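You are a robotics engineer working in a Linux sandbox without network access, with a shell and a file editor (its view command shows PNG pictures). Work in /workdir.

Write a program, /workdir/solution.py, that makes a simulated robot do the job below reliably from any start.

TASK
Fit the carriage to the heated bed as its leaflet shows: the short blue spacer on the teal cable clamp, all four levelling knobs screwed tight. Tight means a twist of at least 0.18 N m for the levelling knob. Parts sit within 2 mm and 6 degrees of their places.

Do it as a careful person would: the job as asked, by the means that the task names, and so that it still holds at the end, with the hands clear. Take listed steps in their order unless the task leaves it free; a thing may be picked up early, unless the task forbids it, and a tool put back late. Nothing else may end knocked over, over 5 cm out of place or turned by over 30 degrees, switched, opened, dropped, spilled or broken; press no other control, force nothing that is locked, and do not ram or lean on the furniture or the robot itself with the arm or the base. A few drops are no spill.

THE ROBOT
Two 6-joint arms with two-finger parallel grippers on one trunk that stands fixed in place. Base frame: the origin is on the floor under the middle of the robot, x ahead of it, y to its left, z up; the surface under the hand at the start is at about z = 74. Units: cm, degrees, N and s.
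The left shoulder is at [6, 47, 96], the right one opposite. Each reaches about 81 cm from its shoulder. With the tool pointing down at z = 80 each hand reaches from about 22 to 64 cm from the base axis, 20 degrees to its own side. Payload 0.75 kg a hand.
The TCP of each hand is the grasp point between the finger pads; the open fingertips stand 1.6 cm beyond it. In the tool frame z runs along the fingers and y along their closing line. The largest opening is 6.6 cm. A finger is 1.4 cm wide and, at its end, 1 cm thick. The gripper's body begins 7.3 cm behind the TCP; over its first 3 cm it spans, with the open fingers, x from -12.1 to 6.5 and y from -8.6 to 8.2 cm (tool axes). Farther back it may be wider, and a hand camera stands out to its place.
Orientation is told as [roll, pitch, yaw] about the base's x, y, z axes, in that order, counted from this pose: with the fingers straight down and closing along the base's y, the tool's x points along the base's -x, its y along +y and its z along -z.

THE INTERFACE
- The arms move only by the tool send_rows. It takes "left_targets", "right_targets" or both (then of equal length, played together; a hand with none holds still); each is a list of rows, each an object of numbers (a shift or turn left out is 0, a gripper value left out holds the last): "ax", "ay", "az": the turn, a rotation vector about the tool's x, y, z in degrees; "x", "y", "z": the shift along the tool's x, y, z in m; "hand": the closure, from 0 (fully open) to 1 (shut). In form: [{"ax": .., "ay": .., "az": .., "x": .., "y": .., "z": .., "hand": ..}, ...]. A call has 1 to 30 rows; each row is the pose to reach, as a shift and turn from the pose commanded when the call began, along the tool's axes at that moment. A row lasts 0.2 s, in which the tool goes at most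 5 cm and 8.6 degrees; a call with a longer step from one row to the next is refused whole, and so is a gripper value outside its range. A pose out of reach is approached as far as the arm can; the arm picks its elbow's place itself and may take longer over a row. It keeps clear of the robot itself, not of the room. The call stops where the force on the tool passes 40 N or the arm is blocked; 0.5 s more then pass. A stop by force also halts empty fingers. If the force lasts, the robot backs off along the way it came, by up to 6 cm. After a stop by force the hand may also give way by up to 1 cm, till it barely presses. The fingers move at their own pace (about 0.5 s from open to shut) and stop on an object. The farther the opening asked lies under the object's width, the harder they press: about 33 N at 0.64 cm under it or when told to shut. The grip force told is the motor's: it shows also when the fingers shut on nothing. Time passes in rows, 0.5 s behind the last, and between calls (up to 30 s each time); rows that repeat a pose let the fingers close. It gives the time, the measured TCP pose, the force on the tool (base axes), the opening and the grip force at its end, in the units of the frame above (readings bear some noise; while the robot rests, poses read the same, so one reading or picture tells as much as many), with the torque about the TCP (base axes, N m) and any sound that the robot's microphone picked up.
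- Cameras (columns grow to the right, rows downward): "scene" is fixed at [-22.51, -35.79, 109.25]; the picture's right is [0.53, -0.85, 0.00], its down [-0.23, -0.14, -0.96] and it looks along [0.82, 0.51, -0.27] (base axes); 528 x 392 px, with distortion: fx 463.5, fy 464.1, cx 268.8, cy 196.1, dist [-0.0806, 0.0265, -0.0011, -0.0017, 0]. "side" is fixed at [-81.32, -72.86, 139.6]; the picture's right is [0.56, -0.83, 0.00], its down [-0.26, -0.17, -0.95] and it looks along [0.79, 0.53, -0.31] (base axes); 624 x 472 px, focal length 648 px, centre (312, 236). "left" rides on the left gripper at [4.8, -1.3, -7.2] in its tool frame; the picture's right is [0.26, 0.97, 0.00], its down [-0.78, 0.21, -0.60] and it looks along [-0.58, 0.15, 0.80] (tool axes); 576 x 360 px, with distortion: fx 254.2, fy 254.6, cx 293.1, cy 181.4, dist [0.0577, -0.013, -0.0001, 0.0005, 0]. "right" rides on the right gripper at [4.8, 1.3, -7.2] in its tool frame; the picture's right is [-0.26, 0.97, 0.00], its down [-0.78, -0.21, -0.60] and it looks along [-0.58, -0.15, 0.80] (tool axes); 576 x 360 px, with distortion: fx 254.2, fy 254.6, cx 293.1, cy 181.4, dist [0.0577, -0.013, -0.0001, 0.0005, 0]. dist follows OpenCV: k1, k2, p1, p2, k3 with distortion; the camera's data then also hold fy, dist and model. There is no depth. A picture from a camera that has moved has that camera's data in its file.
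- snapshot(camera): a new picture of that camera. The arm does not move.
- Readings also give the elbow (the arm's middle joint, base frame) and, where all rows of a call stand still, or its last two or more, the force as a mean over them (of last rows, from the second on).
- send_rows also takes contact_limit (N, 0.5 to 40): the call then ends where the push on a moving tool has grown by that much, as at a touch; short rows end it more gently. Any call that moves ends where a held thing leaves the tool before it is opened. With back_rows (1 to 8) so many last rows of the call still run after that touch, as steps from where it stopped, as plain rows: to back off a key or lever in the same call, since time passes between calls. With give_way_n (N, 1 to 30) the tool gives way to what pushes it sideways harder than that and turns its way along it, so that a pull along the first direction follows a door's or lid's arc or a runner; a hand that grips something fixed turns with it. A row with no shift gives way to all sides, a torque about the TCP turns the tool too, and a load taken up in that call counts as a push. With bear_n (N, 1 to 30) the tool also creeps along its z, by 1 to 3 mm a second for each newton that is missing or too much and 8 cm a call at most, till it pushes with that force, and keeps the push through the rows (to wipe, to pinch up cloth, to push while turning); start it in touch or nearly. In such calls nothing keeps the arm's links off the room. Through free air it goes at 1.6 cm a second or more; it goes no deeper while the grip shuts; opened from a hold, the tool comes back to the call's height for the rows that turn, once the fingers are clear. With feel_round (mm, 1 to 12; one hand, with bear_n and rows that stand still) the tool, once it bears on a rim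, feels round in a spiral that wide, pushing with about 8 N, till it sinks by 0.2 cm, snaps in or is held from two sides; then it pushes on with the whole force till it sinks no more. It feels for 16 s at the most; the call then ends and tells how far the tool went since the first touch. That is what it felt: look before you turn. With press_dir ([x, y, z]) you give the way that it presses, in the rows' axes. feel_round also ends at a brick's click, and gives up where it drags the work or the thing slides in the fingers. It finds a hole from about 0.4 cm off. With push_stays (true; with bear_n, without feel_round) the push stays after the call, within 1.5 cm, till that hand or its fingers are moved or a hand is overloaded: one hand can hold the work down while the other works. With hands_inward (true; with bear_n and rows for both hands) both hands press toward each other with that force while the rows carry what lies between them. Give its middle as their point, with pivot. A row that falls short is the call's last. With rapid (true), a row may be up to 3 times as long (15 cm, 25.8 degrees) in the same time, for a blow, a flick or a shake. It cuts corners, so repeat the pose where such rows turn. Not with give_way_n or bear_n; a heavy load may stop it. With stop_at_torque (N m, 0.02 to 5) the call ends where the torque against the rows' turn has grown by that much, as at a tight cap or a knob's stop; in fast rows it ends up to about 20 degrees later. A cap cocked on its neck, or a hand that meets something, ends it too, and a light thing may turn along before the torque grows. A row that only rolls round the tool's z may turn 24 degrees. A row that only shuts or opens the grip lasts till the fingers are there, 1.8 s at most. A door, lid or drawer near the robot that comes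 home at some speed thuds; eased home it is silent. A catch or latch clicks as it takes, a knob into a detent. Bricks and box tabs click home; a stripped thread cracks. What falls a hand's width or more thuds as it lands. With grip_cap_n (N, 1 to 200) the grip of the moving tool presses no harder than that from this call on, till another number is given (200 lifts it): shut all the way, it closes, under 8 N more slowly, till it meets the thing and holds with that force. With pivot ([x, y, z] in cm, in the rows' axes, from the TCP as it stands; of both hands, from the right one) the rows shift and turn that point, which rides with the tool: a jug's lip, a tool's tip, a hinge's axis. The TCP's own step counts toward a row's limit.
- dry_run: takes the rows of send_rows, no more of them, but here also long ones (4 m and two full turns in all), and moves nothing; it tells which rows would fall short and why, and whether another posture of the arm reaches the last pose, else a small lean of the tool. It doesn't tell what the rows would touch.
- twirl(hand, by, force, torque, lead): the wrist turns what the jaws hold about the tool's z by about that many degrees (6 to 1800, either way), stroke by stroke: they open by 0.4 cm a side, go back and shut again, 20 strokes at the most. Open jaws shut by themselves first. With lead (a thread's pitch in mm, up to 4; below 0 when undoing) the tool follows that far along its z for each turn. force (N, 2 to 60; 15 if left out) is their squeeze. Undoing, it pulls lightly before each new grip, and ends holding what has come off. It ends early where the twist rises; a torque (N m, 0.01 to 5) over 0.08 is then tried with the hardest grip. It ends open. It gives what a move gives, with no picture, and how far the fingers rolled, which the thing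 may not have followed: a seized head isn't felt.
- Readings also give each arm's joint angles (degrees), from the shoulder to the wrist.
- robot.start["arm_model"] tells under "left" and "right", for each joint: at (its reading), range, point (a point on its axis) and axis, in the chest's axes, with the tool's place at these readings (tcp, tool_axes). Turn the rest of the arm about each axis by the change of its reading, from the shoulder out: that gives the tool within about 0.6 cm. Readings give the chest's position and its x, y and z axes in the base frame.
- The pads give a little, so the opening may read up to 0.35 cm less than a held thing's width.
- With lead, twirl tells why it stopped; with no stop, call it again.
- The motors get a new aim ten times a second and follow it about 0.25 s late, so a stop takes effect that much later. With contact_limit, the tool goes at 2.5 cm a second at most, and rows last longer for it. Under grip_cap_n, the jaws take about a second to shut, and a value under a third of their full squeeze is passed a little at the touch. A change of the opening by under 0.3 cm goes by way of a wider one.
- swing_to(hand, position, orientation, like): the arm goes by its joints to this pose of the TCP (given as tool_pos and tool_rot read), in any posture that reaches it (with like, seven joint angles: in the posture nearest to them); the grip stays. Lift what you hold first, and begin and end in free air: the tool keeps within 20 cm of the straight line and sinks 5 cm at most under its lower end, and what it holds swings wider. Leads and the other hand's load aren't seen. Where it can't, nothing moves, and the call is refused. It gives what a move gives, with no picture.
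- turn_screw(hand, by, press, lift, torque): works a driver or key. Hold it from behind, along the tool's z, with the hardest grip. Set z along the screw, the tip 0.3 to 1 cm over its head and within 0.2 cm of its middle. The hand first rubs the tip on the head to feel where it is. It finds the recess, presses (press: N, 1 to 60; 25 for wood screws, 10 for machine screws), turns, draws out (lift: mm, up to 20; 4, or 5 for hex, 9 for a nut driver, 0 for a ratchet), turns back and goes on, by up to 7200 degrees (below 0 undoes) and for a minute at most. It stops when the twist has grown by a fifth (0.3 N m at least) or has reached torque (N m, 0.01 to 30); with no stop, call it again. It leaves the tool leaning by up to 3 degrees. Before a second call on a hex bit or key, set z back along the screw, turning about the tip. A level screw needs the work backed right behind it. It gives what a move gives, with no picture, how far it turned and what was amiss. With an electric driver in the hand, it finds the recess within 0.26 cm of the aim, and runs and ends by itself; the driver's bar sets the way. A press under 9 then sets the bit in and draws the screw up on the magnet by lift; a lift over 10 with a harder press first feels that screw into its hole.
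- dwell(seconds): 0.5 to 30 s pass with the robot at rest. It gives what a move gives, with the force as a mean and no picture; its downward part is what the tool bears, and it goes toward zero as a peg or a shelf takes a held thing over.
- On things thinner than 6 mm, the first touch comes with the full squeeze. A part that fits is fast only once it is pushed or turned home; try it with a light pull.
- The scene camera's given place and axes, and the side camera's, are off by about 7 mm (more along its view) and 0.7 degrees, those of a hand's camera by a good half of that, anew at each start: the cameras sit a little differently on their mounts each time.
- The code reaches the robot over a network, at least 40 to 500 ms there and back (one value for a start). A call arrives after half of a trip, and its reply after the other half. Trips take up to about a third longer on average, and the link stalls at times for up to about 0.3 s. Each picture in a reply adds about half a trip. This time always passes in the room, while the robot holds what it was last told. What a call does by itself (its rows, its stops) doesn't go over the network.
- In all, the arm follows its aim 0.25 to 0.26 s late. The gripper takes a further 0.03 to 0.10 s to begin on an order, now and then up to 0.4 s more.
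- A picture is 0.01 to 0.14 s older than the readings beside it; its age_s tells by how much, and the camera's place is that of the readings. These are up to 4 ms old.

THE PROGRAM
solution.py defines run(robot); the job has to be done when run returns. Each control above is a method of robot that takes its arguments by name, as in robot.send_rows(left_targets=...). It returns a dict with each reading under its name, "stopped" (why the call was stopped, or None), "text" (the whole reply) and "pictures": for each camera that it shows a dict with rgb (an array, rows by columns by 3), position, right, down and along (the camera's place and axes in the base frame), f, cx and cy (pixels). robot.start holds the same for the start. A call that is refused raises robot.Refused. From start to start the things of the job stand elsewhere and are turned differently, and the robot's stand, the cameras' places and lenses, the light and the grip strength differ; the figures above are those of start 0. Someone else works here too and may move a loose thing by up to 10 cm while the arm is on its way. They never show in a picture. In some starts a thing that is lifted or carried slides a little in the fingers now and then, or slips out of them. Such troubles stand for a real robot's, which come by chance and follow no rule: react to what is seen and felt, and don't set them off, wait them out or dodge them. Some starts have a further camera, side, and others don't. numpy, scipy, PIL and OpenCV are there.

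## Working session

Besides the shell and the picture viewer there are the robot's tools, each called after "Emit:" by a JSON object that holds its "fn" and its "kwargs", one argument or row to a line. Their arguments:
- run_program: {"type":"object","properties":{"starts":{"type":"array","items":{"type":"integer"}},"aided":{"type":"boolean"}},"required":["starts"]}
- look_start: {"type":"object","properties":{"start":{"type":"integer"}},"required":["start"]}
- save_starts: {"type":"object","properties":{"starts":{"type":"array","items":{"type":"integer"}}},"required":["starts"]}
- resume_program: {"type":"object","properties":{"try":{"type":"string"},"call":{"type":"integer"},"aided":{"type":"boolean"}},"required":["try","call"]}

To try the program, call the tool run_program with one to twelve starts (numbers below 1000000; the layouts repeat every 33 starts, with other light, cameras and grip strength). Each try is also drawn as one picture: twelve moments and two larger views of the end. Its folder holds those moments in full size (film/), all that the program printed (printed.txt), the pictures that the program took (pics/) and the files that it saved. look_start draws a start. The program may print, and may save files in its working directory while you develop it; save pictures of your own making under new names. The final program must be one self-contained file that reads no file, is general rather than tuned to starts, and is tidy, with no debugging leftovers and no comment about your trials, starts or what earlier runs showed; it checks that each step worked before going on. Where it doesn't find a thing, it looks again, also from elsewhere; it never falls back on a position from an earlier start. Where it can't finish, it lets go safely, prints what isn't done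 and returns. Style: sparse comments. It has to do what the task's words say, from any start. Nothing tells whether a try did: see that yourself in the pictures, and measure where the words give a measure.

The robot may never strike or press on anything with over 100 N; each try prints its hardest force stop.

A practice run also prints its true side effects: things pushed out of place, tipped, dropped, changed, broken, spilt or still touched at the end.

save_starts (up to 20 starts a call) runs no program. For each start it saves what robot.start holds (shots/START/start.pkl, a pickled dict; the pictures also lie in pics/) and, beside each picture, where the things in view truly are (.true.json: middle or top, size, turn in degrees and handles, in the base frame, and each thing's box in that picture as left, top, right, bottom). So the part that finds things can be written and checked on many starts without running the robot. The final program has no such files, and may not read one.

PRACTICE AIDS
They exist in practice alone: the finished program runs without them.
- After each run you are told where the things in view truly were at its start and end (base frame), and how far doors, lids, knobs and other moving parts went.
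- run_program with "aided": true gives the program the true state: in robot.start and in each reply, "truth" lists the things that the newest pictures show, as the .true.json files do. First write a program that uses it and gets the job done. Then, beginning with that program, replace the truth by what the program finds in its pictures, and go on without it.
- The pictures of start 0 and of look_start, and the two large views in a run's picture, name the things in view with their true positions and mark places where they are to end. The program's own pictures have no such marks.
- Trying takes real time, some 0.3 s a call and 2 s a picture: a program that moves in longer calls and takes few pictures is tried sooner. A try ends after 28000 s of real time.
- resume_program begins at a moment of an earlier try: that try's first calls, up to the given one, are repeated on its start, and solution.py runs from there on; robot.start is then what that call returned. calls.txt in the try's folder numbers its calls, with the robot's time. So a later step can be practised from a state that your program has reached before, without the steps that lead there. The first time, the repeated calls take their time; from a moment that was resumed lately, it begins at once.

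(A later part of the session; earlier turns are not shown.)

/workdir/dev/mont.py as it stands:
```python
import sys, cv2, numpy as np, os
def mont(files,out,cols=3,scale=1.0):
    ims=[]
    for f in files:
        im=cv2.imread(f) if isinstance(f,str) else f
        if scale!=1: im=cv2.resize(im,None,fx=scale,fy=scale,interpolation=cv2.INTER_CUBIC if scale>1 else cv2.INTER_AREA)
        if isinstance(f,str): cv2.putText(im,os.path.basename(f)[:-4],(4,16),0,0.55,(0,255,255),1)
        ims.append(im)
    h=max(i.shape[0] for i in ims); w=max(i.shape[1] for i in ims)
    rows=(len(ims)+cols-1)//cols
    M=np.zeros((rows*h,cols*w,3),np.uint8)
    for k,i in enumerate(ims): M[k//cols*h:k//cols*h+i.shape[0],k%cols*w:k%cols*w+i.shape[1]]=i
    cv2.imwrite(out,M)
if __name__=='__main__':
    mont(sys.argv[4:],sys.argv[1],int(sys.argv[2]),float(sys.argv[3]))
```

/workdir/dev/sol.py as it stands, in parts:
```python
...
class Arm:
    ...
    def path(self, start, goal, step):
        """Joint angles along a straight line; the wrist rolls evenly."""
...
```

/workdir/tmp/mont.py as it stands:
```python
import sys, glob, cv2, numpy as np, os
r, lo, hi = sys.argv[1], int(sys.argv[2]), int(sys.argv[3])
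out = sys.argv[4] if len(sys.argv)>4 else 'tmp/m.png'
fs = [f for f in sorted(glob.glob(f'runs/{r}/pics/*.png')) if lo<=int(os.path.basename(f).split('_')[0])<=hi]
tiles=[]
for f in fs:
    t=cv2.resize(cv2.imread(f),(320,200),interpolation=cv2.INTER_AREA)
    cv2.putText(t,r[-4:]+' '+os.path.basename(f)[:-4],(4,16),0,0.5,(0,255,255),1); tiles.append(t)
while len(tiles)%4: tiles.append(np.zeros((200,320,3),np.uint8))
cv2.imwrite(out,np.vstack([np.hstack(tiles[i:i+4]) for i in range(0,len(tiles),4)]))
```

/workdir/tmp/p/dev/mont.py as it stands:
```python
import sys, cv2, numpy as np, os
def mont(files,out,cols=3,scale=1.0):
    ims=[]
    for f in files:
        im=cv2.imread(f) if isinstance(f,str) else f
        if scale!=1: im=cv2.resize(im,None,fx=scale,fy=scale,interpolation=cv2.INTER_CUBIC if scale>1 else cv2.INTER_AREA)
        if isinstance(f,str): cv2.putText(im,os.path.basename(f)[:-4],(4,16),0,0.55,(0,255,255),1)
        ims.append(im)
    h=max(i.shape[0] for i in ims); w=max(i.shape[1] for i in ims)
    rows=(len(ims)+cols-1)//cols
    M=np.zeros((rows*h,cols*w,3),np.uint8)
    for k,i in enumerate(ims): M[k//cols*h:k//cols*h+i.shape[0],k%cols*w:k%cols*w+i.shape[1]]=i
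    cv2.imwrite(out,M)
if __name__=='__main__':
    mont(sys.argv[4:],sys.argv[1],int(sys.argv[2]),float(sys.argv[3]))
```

View /workdir/tmp/m3.png

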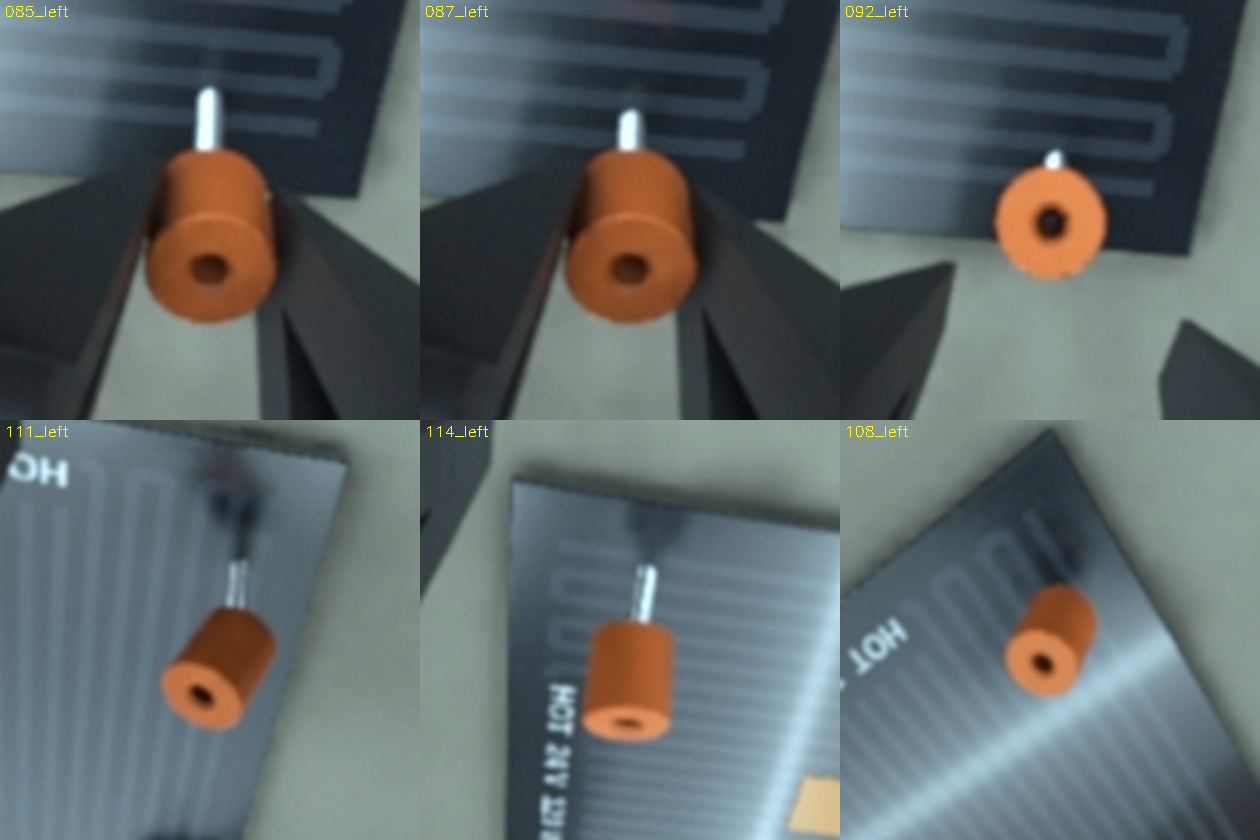

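View /workdir/tmp/m1.png

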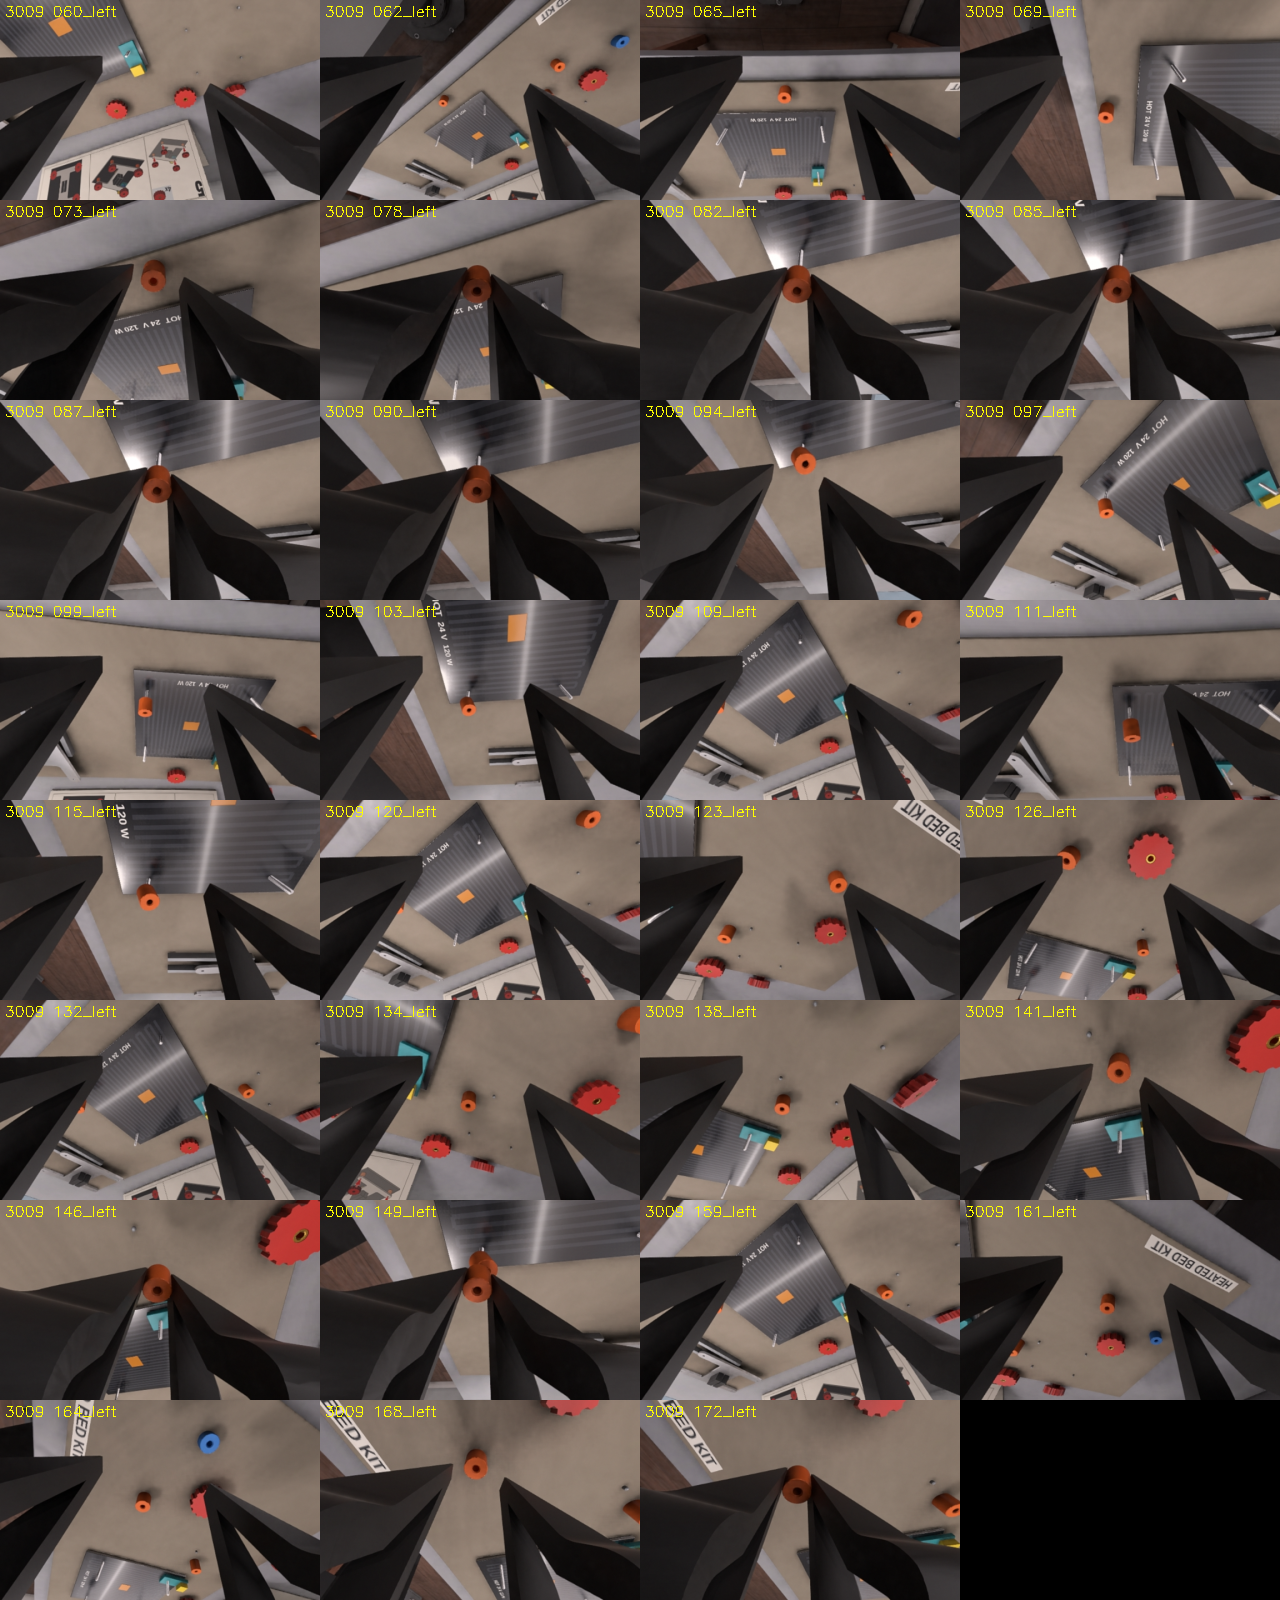

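```bash
cd /workdir; python3 tmp/mont.py 042_start3028 380 480 tmp/m1.png
```

```text
(no output)
```

View /workdir/tmp/m1.png

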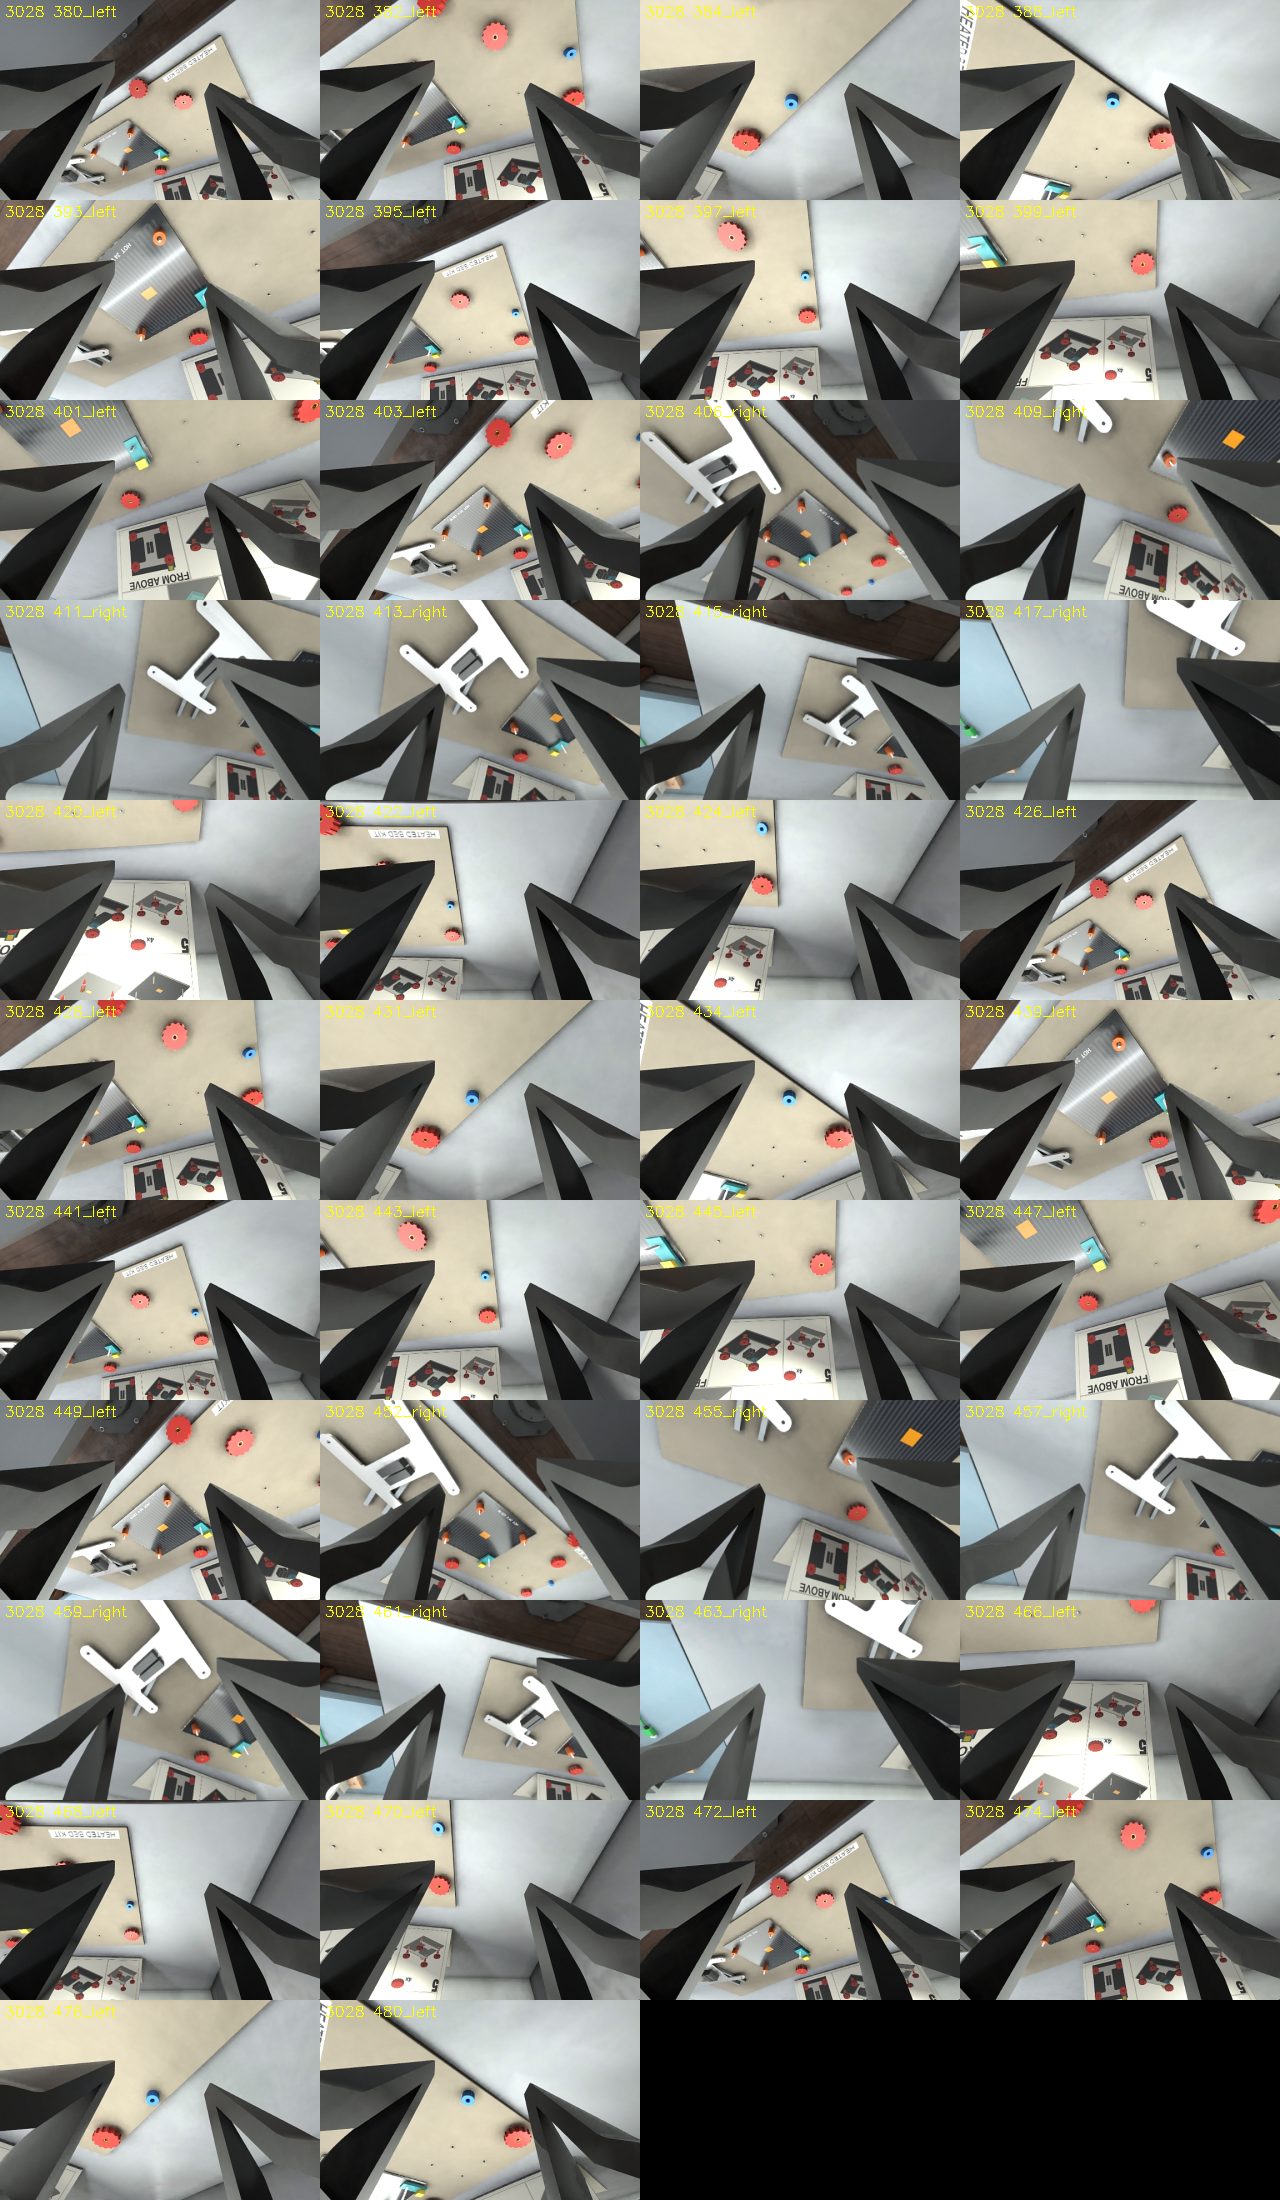

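```bash
cd /workdir; python3 - <<'E'
import cv2, numpy as np, glob
r='runs/042_start3028/pics/'
def crop(n,cx,cy,s=30,k=6):
    im=cv2.imread(r+n+'.png'); x0=max(0,cx-s); y0=max(0,cy-s)
    c=im[y0:y0+2*s,x0:x0+2*s]
    rgb=c[...,::-1].astype(np.float32)
    board=np.median(rgb.reshape(-1,3),0)
    m=(rgb[...,2]-rgb[...,0]>30)
    hsv=cv2.cvtColor(rgb,cv2.COLOR_RGB2HSV)
    print(n,'board',board,'blue px',m.sum(),'rgb pct',np.percentile(rgb[m],[10,50,90],axis=0).round().tolist(),'hsv',np.percentile(hsv[m],[10,50,90],axis=0).round(2).tolist())
    t=cv2.resize(c,None,fx=k,fy=k,interpolation=cv2.INTER_CUBIC)
    cv2.putText(t,n,(4,16),0,0.5,(0,0,255),1); return t
ts=[crop('384_left',272,184),crop('388_left',274,182),crop('431_left',273,178),crop('434_left',268,177)]
cv2.imwrite('tmp/m3.png',np.hstack(ts))
E
python3 tmp/mont.py 042_start3028 55 200 tmp/m1.png; cat tmp/offline.py | head -60
```

```text
384_left board [205. 206. 187.] blue px 562 rgb pct [[28.0, 54.0, 91.0], [118.0, 185.0, 222.0], [136.0, 214.0, 255.0]] hsv [[198.5, 0.4, 91.0], [204.03, 0.53, 222.0], [213.7, 0.73, 255.0]]
388_left board [215. 214. 190.] blue px 540 rgb pct [[23.0, 45.0, 75.0], [136.0, 208.0, 235.0], [153.0, 235.0, 255.0]] hsv [[190.09, 0.38, 75.0], [199.88, 0.46, 235.0], [214.29, 0.72, 255.0]]
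431_left board [195.5 197.  179. ] blue px 584 rgb pct [[28.0, 54.0, 93.0], [113.0, 185.0, 220.0], [131.0, 207.0, 255.0]] hsv [[201.02, 0.43, 93.0], [205.62, 0.55, 220.0], [213.79, 0.74, 255.0]]
434_left board [210. 208. 186.] blue px 556 rgb pct [[22.0, 45.0, 74.0], [137.0, 209.0, 234.0], [154.0, 232.0, 255.0]] hsv [[191.89, 0.37, 74.0], [199.05, 0.46, 234.0], [214.74, 0.74, 255.0]]
import sys,glob,json,pickle,os,numpy as np
sys.path.insert(0,'/workdir/dev')
import sol
from sol import *
from PIL import Image
run,like,upto=sys.argv[1],sys.argv[2],int(sys.argv[3]); frm=int(sys.argv[4])
start=pickle.load(open(f'runs/{like}/log.pkl','rb'))[2]
files=[f for f in sorted(glob.glob(f'runs/{run}/pics/*.png')) if not os.path.basename(f).startswith('000')]
def cam(p): return pose(p['position'],np.transpose([p['right'],p['down'],p['along']]))
mount={s:inverse(told_pose(start,s))@cam(start['pictures'][s]) for s in('left','right')}
class Done(BaseException): pass
class R:
    Refused=KeyError
    def snapshot(s,camera): return {'pictures':{camera:s.pic}}
robot=R(); robot.start=start; robot.n=0
plain=Arm.snap
def snap(a):
    f=files.pop(0); robot.n=int(os.path.basename(f)[:3])
    if robot.n>upto: raise Done
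    assert a.side in f,(f,a.side)
    p=json.load(open(f[:-3]+'json')); p['rgb']=np.asarray(Image.open(f).convert('RGB')); robot.pic=p
    T=cam(p)@inverse(mount[a.side]); off=difference(T,a.chain.forward(a.q))
    a.q=a.aimed=a.chain.solve(T,a.q); a.off=off
    return plain(a)
def go(a,goal,gap=None):
    q=a.chain.posture(goal)
    if q is not None: a.q=a.aimed=q-a.errors
    if gap is not None: a.gap=gap
    return np.zeros(6)
Arm.snap=snap
Arm.move=lambda a,*goals,step=3,gap=None,rest=2: go(a,goals[-1],gap)
Arm.approach=lambda a,goal,drop=1,free=True,gap=None: go(a,goal,gap)
for n in('sink','seek','ease','reset','rest'): setattr(Arm,n,lambda a,*x,**k:None)
def fingers(a,gap): a.gap=gap if gap else a.gap-1.66 if a.gap<6 else 4.36
Arm.fingers=fingers
sol.note=lambda *a: robot.n>=frm and print(robot.n,*map(fmt,a))
refine=Rig.refine
def spy(r,view,hits=28):
    e,b=view.arm.errors.copy(),r.bed.copy(); ok=refine(r,view,hits)
    if robot.n>=frm: print(robot.n,'REFINE',view.arm.side,ok,r.fit.hits,r.fit.strays,r.fit.count,'twist',r.fit.twist*np.repeat([1,1/DEG],3),'de',view.arm.errors-e,'dbed',r.bed[:3,3]-b[:3,3],'off',view.arm.off[:3])
    robot.log.append((robot.n,view,r.fit,r.bed.copy()))
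    return ok
Rig.refine=spy; robot.log=[]
job=Job(robot)
try: job.calibrate(); job.work()
except Done: pass
if len(sys.argv)>5:
    import cv2
    ims=[]
    for n,view,fit,bed in robot.log:
        if n in eval(sys.argv[5]):
            im=np.uint8(np.clip(view.rgb,0,255)*(0.55+0.45*view.free[...,None])); im=cv2.resize(im,None,fx=1.4,fy=1.4)
            pts,found,_,good=fit.marks; uv=view.project(carry(fit.pose,pts))
            for u,f,g in zip(uv,found,good):
                cv2.circle(im,tuple(int(x*1.4) for x in u),2,(0,255,0) if g and norm(u-f)<1 else (255,0,0),-1)
            cv2.putText(im,str(n),(5,20),0,0.7,(255,255,0),2); ims.append(im)
    if len(ims)%2: ims.append(0*ims[0])
    Image.fromarray(np.vstack([np.hstack(ims[i:i+2]) for i in range(0,len(ims),2)])).save('tmp/o.png')
```

View /workdir/tmp/m3.png

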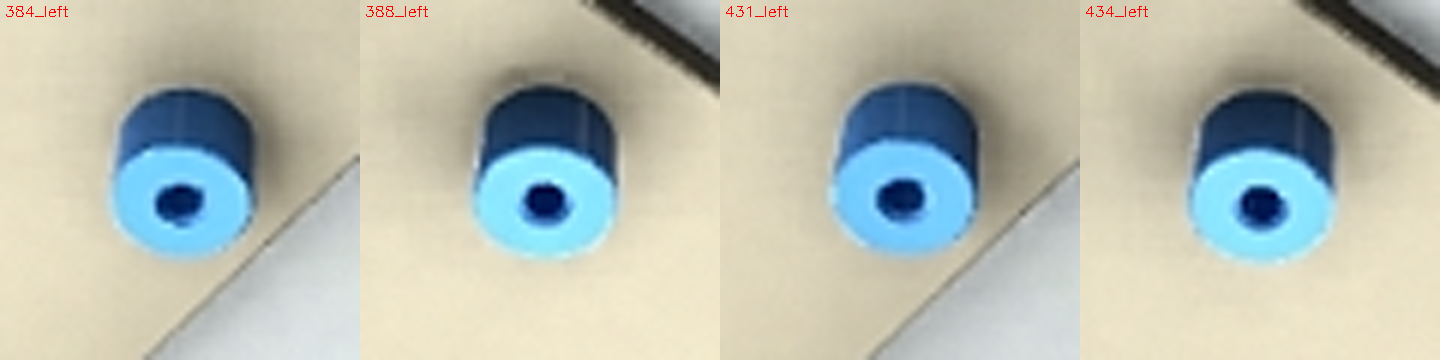

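View /workdir/tmp/m1.png

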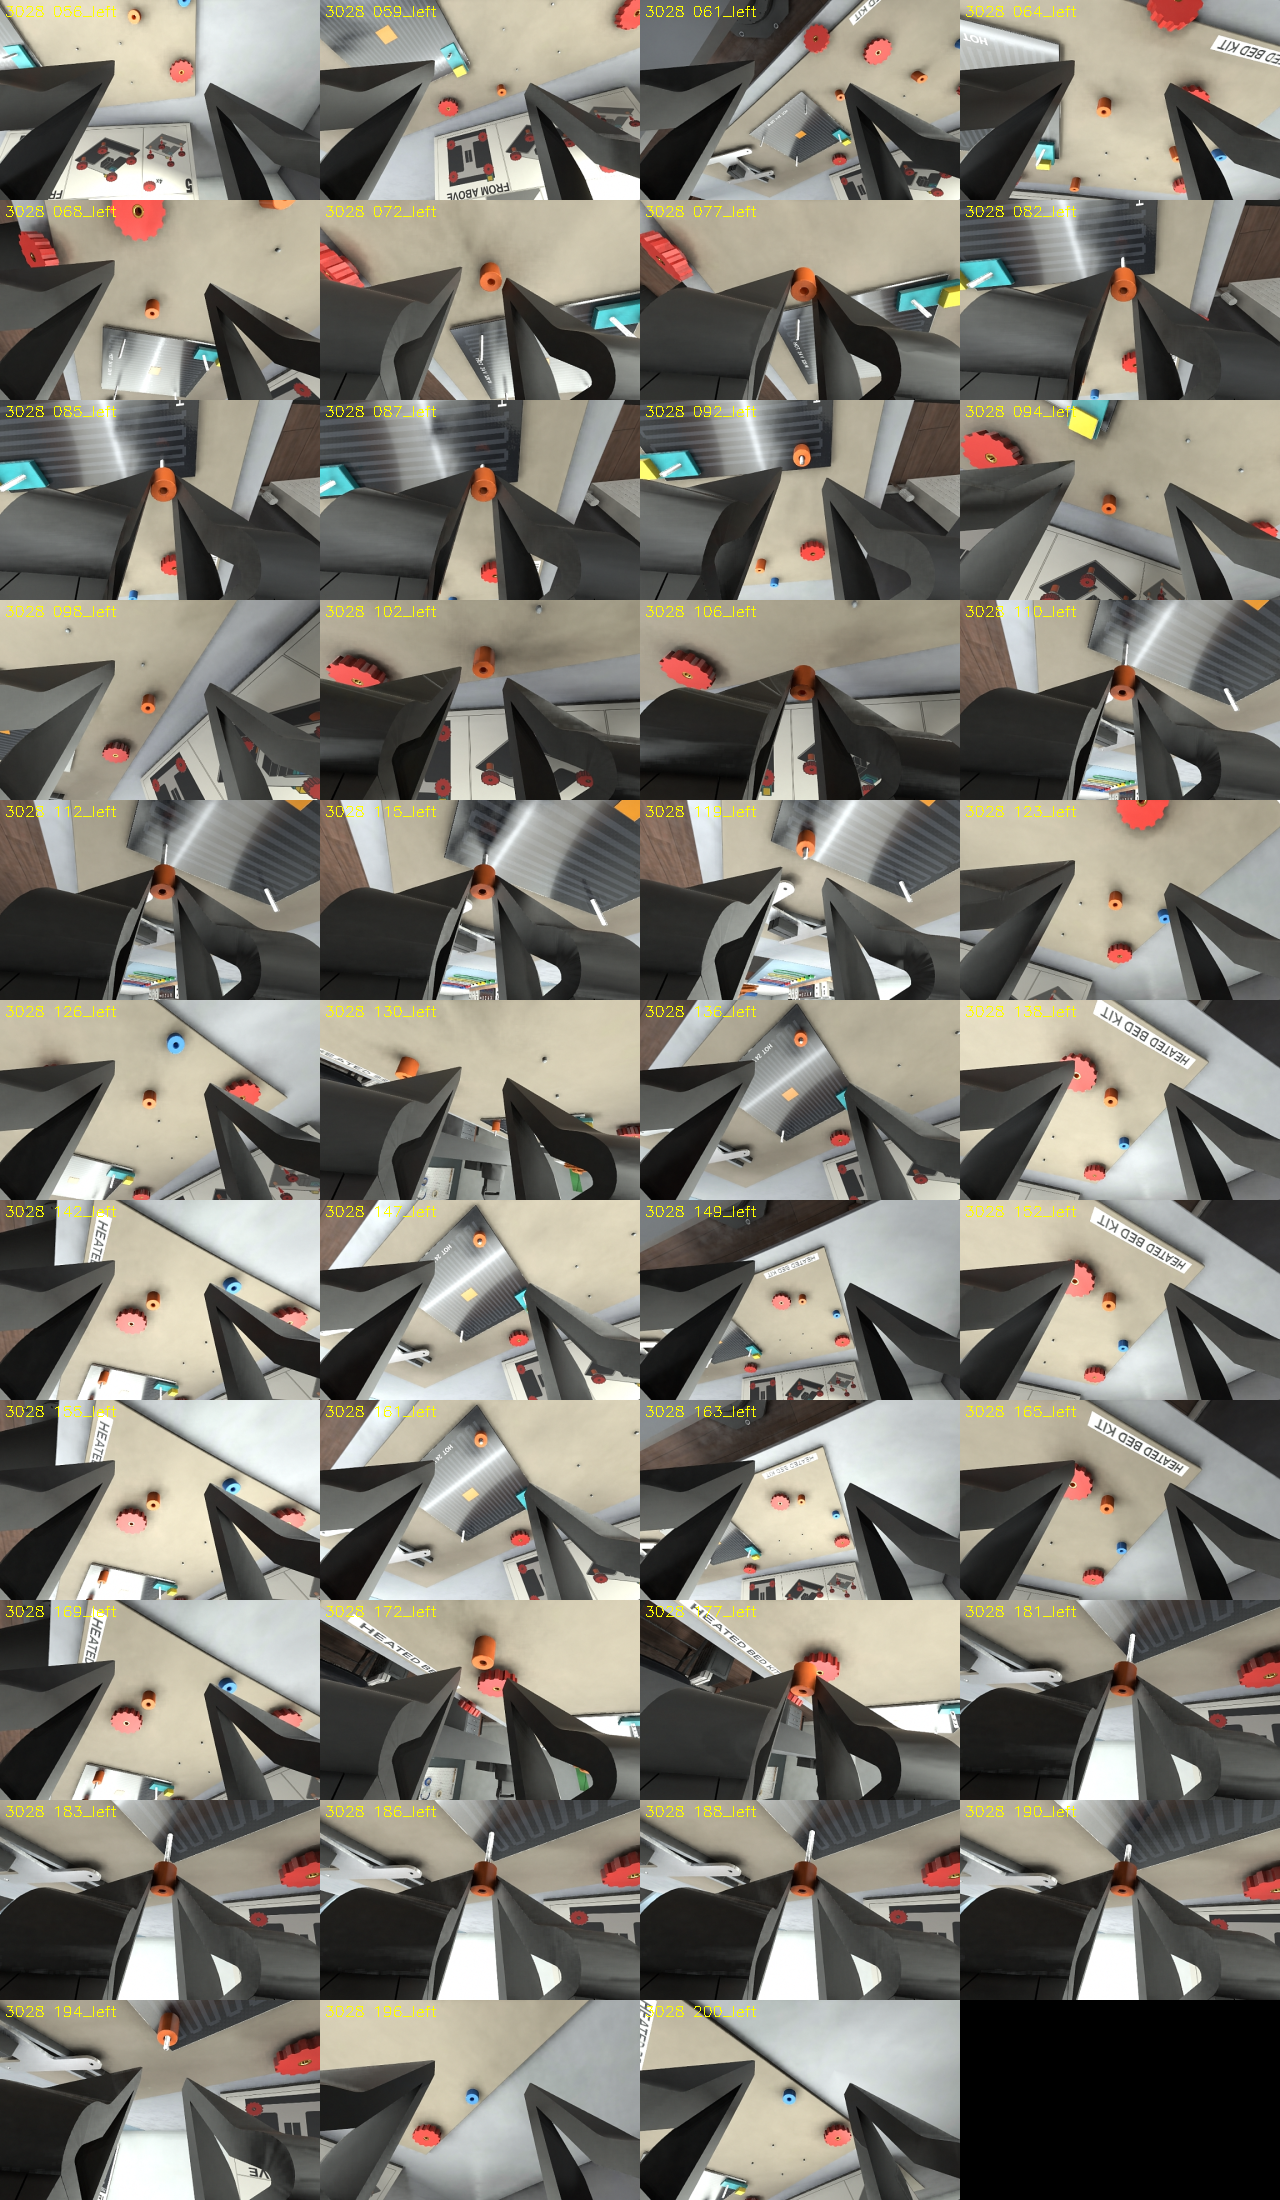

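Emit:
{"fn": "save_starts", "kwargs": {
  "starts": [5000,5001,5002,5003,5004,5005,5006,5007,5008,5009,5010,5011,5012,5013,5014,5015,5016,5017,5018,5019]
}}

```text
shots/5000: start.pkl, pics/000_scene.true.json, pics/000_right.true.json, pics/000_left.true.json, pics/000_side.true.json
shots/5001: start.pkl, pics/000_scene.true.json, pics/000_right.true.json, pics/000_left.true.json, pics/000_side.true.json
shots/5002: start.pkl, pics/000_scene.true.json, pics/000_right.true.json, pics/000_left.true.json, pics/000_side.true.json
shots/5003: start.pkl, pics/000_scene.true.json, pics/000_right.true.json, pics/000_left.true.json, pics/000_side.true.json
shots/5004: start.pkl, pics/000_scene.true.json, pics/000_right.true.json, pics/000_left.true.json, pics/000_side.true.json
shots/5005: start.pkl, pics/000_scene.true.json, pics/000_right.true.json, pics/000_left.true.json, pics/000_side.true.json
shots/5006: start.pkl, pics/000_scene.true.json, pics/000_right.true.json, pics/000_left.true.json, pics/000_side.true.json
shots/5007: start.pkl, pics/000_scene.true.json, pics/000_right.true.json, pics/000_left.true.json, pics/000_side.true.json
shots/5008: start.pkl, pics/000_scene.true.json, pics/000_right.true.json, pics/000_left.true.json, pics/000_side.true.json
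shots/5009: start.pkl, pics/000_scene.true.json, pics/000_right.true.json, pics/000_left.true.json, pics/000_side.true.json
shots/5010: start.pkl, pics/000_scene.true.json, pics/000_right.true.json, pics/000_left.true.json, pics/000_side.true.json
shots/5011: start.pkl, pics/000_scene.true.json, pics/000_right.true.json, pics/000_left.true.json, pics/000_side.true.json
shots/5012: start.pkl, pics/000_scene.true.json, pics/000_right.true.json, pics/000_left.true.json, pics/000_side.true.json
shots/5013: start.pkl, pics/000_scene.true.json, pics/000_right.true.json, pics/000_left.true.json, pics/000_side.true.json
shots/5014: start.pkl, pics/000_scene.true.json, pics/000_right.true.json, pics/000_left.true.json, pics/000_side.true.json
shots/5015: start.pkl, pics/000_scene.true.json, pics/000_right.true.json, pics/000_left.true.json, pics/000_side.true.json
shots/5016: start.pkl, pics/000_scene.true.json, pics/000_right.true.json, pics/000_left.true.json, pics/000_side.true.json
shots/5017: start.pkl, pics/000_scene.true.json, pics/000_right.true.json, pics/000_left.true.json, pics/000_side.true.json
shots/5018: start.pkl, pics/000_scene.true.json, pics/000_right.true.json, pics/000_left.true.json, pics/000_side.true.json
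shots/5019: start.pkl, pics/000_scene.true.json, pics/000_right.true.json, pics/000_left.true.json, pics/000_side.true.json
```

```bash
cd /workdir; nproc; ls shots | wc -l; ls shots/5000/pics; cat shots/5000/pics/000_left.true.json | head -c 1500; echo; cat dev/main.py; cat dev/build.py; ls dev; ls runs | wc -l; du -sh runs
```

```text
2
53
000_left.json
000_left.png
000_left.true.json
000_right.json
000_right.png
000_right.true.json
000_scene.json
000_scene.png
000_scene.true.json
000_side.json
000_side.png
000_side.true.json
{"time_s": 0.0, "things": [{"name": "tall spacer", "centre": [29.7, 11.3, 75.7], "size": [1.6, 1.6, 1.8], "yaw": -51.0, "tilt": 0, "foot_top_z": [74.8, 76.6], "box": [233, 10, 248, 26]}, {"name": "tall spacer", "centre": [45.9, 21.1, 75.7], "size": [1.6, 1.6, 1.8], "yaw": -49.0, "tilt": 0, "foot_top_z": [74.8, 76.6], "box": [289, 134, 299, 146]}, {"name": "tall spacer", "centre": [59.4, -8.8, 75.7], "size": [1.6, 1.6, 1.8], "yaw": 173.0, "tilt": 0, "foot_top_z": [74.8, 76.6]}, {"name": "short spacer", "centre": [58.0, 4.9, 75.4], "size": [1.6, 1.6, 1.2], "yaw": 36.0, "tilt": 0, "foot_top_z": [74.8, 76.0], "box": [196, 177, 206, 188]}, {"name": "bed carriage", "centre": [48.7, -22.2, 76.9], "size": [16.6, 14.2, 2.2], "yaw": -132.0, "tilt": 0, "foot_top_z": [75.8, 78.0], "box": [-8, 55, 67, 110]}, {"name": "levelling knob", "centre": [27.1, -2.5, 74.9], "size": [3.9, 3.9, 1.5], "yaw": 50.0, "tilt": 11, "foot_top_z": [73.6, 76.1]}, {"name": "levelling knob", "centre": [56.5, 29.5, 75.5], "size": [3.9, 3.9, 1.5], "yaw": 89.0, "tilt": 0, "foot_top_z": [74.8, 76.3], "box": [315, 183, 336, 202]}, {"name": "levelling knob", "centre": [38.0, 13.7, 75.5], "size": [3.9, 3.9, 1.5], "yaw": -22.0, "tilt": 0, "foot_top_z": [74.8, 76.3], "box": [241, 71, 268, 101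]}, {"name": "levelling knob", "centre": [48.3, 29.7, 75.5], "size": [3.9, 3.9, 1.5], "yaw": 104.0, "tilt": 0, "foot_top_z": [74.8, 76.3], "box": [326, 147, 349, 169]}, {"name": "heated bed", "centre": [41.9, 0.5, 76.5], "size": [18.
plain_run=run
def run(robot):
    import os,json,traceback
    cfg=json.load(open('/workdir/dev/resume.json')) if robot.start['t']>0 else None
    robot=Log(robot,cfg['call'] if cfg else 0)
    try:
        if cfg:
            job=Job(robot); restore(job,'/workdir/runs/%s/cp_%04d.pkl'%(cfg['try'],cfg['call'])); job.work(); job.withdraw()
        else: plain_run(robot)
        note('END')
    except Exception as e: note('FAILED',traceback.format_exc()); print('FAILED',repr(e))
    note('cpu',time.process_time())
import sys,glob,os,re
os.chdir('/workdir')
final='--final' in sys.argv
text=''.join(open(f).read() for f in sorted(glob.glob('src/*.py')))
open('dev/sol.py','w').write(text+'\n\n'+open('dev/note.py').read())
if final:
    text=''.join(l for l in text.splitlines(True) if not l.rstrip().endswith('#D'))
else:
    for f in ['dev/note.py']+sys.argv[1:]:
        text+='\n\n'+open(f).read()
open('solution.py','w').write(text)
compile(text,'solution.py','exec'); print(len(text.split('\n')),'lines')
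ana.py
build.py
common.py
drops.py
ed.py
exp1.py
exp10.py
exp2.py
exp3.py
exp4.py
exp5.py
exp6.py
exp7.py
exp8.py
exp9.py
exp_seek.py
fits.py
inject.py
lib0.py
log.py
main.py
mont.py
n.sh
note.py
reg.py
replay.py
rerun.py
resume.json
s.sh
sol.py
sum.py
191
9.6G	runs
```

```bash
cd /workdir; cat dev/note.py; df -h /workdir | tail -1; cat > tmp/glare.py <<'E'
import glob,os,cv2,numpy as np,sys,pickle
from multiprocessing import Pool
def one(run):
    out=[]
    fs=sorted(glob.glob(run+'/pics/*_left.png'))[1:40:2]
    if len(fs)<10: return None
    clip=[];bd=[]
    for f in fs:
        rgb=cv2.imread(f)[...,::-1].astype(np.float32)
        mx,mn=rgb.max(-1),rgb.min(-1)
        col=(mx-mn>70)&(rgb[...,0]==mx)&(rgb[...,1]<0.7*mx)
        if col.sum()>200: clip.append(((mx>250)&col).sum()/col.sum())
        bd.append(np.percentile(rgb[:120].reshape(-1,3),85,axis=0))
    return os.path.basename(run),np.mean(clip),np.max(clip),np.median(bd,0)
runs={}
for r in sorted(glob.glob('runs/*')): runs[r.split('start')[1]]=r
res=[r for r in Pool(2).map(one,list(runs.values())) if r]
res.sort(key=lambda r:-r[1])
for r in res[:14]+res[-5:]: print(r[0],'%.2f %.2f'%r[1:3],r[3].round())
print(len(res),np.percentile([r[1] for r in res],[10,25,50,75,90]))
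res.sort(key=lambda r:r[3].sum())
for r in res[:6]+res[-6:]: print(r[0],'%.2f %.2f'%r[1:3],r[3].round())
E
python3 tmp/glare.py
```

```text
import pickle, time, sys
np.set_printoptions(suppress=True,precision=2,linewidth=250)
LOG=None
class Log:
    def __init__(s,robot,n=0):
        global LOG; LOG=s
        s.r=robot; s.start=robot.start; s.Refused=robot.Refused; s.f=open('log.pkl','wb'); s.notes=open('notes.txt','w'); s.n=n; s.t=0; s.truth=[]; s.put('start',{},robot.start)
    def put(s,n,kw,r):
        s.t=r.get('t',s.t); s.last=r
        if r.get('truth'): s.truth=r['truth']
        pickle.dump((n,kw,r),s.f); s.f.flush()
    def __getattr__(s,n):
        if n=="fits": raise AttributeError(n)
        def f(**kw):
            r=getattr(s.r,n)(**kw); s.n+=1; s.put(n,kw,r); return r
        return f
def fmt(x):
    if isinstance(x,float): return '%.2f'%x
    if isinstance(x,np.ndarray) and x.shape==(4,4): return '<%s z%s y%.0f>'%(x[:3,3].round(2),x[:3,2].round(2),heading(x[:3,0]))
    return str(x)
def note(*a):
    print('%4d %4.0f'%(LOG.n,LOG.t) if LOG else '',*map(fmt,a),flush=True,file=LOG.notes if LOG else sys.stdout)
def truth(name,near):
    ts=[t for t in (LOG.truth if LOG else []) if name in t['name'] and 'kit' not in t['name'] and 'leaflet' not in t['name']]
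    if not ts: return ''
    t=min(ts,key=lambda t:norm(np.array(t['centre'])[:2]-near[:2]))
    return 'TRUE %s y%.0f t%.0f'%(t['centre'],t['yaw'],t['tilt'])
def felt(a):
    r=a.reply; s=a.side
    return 'F%s T%s gap%.2f %s'%(r[s+'_contact_force'],r[s+'_wrist_torque'],a.gap,[x for x in r['text'].split('\n') if not x.startswith(('left_','right_','chest','t:')) and 'allow a turn' not in x] and [x[:95] for x in r['text'].split('\n') if x.startswith(('the ','stopped','sound','heard')) or not x.startswith(('left','right','chest','t:'))] or '')
def checkpoint(job,tag):
    if LOG is None: return
    robots=[a.robot for a in job.rig.arms]
    state=dict(arms=[{k:v for k,v in vars(a).items() if k not in('robot','reply')} for a in job.rig.arms],rig={k:getattr(job.rig,k) for k in('bed','doubt','prior')},
      job={k:v for k,v in vars(job).items() if k not in('rig','loose','fitted','held','working','origin','pending')},
      loose=[(t.kind.name,t.pose,vars(t).get('range')) for t in job.loose],fitted=[(t.kind.name,t.pose) for t in job.fitted],working=job.working and job.working.side)
    for a in state['arms']: a['chain']=vars(a['chain']); a['slack']=vars(a['slack'])
    pickle.dump(state,open('cp_%04d.pkl'%LOG.n,'wb')); note('CHECKPOINT',tag)
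def restore(job,path):
    st=pickle.load(open(path,'rb')); kinds={k.name:k for k in(TALL,SHORT,KNOB,CARRIAGE)}
    for a,d in zip(job.rig.arms,st['arms']):
        vars(a.chain).update(d.pop('chain')); vars(a.slack).update(d.pop('slack')); vars(a).update(d)
    vars(job.rig).update(st['rig']); vars(job).update(st['job'])
    job.loose=[Thing(kinds[n],T) for n,T,r in st['loose']]
    for t,(n,T,r) in zip(job.loose,st['loose']): t.range=r
    job.fitted=[Thing(kinds[n],T) for n,T in st['fitted']]
    for t in job.fitted: t.tight=True
    job.working=st['working'] and getattr(job.rig,st['working'])
    if any(t.kind is CARRIAGE for t in job.fitted): job.rig.model=ASSEMBLED
def spy(Fit):
    plain=Fit.__init__
    def init(s,view,frame,model,guess,doubt,reaches,*more):
        plain(s,view,frame,model,guess,doubt,reaches,*more)
        if LOG is None: return
        if not hasattr(LOG,'fits'): LOG.fits=open('fits.pkl','wb')
        f=sys._getframe(1); who=[]
        while f and len(who)<7: who.append(f.f_code.co_name); f=f.f_back
        import zlib
        pickle.dump(dict(n=LOG.n,who=who,name=getattr(getattr(model,'__self__',None),'name',getattr(model,'__qualname__','')),frame=frame,guess=guess,doubt=doubt,reaches=reaches,pose=s.pose,hits=s.hits,share=s.share,
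           marks=[np.float32(m) for m in s.marks],mask=zlib.compress(np.packbits(view.free>0).tobytes()),gains=view.arm.gains,hand=view.arm.hand,camera=view.camera,gap=view.gap,side=view.arm.side),LOG.fits); LOG.fits.flush()
    Fit.__init__=init
spy(Fit)
/dev/vda        252G   12G   70G  14% /
042_start3028 0.25 0.69 [210. 203. 185.]
028_start101 0.18 0.72 [184. 174. 166.]
031_start216 0.18 0.54 [167. 150. 133.]
034_start1043 0.14 0.55 [188. 178. 158.]
034_start1029 0.14 0.61 [166. 156. 136.]
034_start1052 0.12 0.46 [174. 164. 154.]
033_start240 0.11 0.44 [171. 154. 132.]
036_start2023 0.11 0.56 [178. 166. 150.]
036_start2026 0.09 0.49 [172. 166. 158.]
032_start232 0.08 0.34 [162. 144. 122.]
030_start211 0.07 0.60 [184. 161. 136.]
034_start1046 0.07 0.44 [180. 164. 154.]
037_start2037 0.07 0.57 [182. 169. 153.]
030_start200 0.07 0.43 [172. 150. 126.]
037_start2040 0.00 0.00 [136. 132. 128.]
037_start2043 0.00 0.00 [152. 140. 121.]
042_start3015 0.00 0.00 [138. 128. 120.]
042_start3018 0.00 0.00 [126. 120. 104.]
042_start3035 0.00 0.00 [116. 108.  97.]
104 [0.00000000e+00 7.54830918e-06 2.79612258e-03 3.52205823e-02
 7.45243529e-02]
037_start2034 0.00 0.00 [125. 106.  90.]
042_start3035 0.00 0.00 [116. 108.  97.]
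029_start21 0.00 0.00 [120. 116. 105.]
042_start3018 0.00 0.00 [126. 120. 104.]
029_start8 0.00 0.00 [128. 118. 104.]
036_start2031 0.00 0.00 [123. 120. 110.]
036_start2026 0.09 0.49 [172. 166. 158.]
034_start1046 0.07 0.44 [180. 164. 154.]
037_start2037 0.07 0.57 [182. 169. 153.]
034_start1043 0.14 0.55 [188. 178. 158.]
028_start101 0.18 0.72 [184. 174. 166.]
042_start3028 0.25 0.69 [210. 203. 185.]
```

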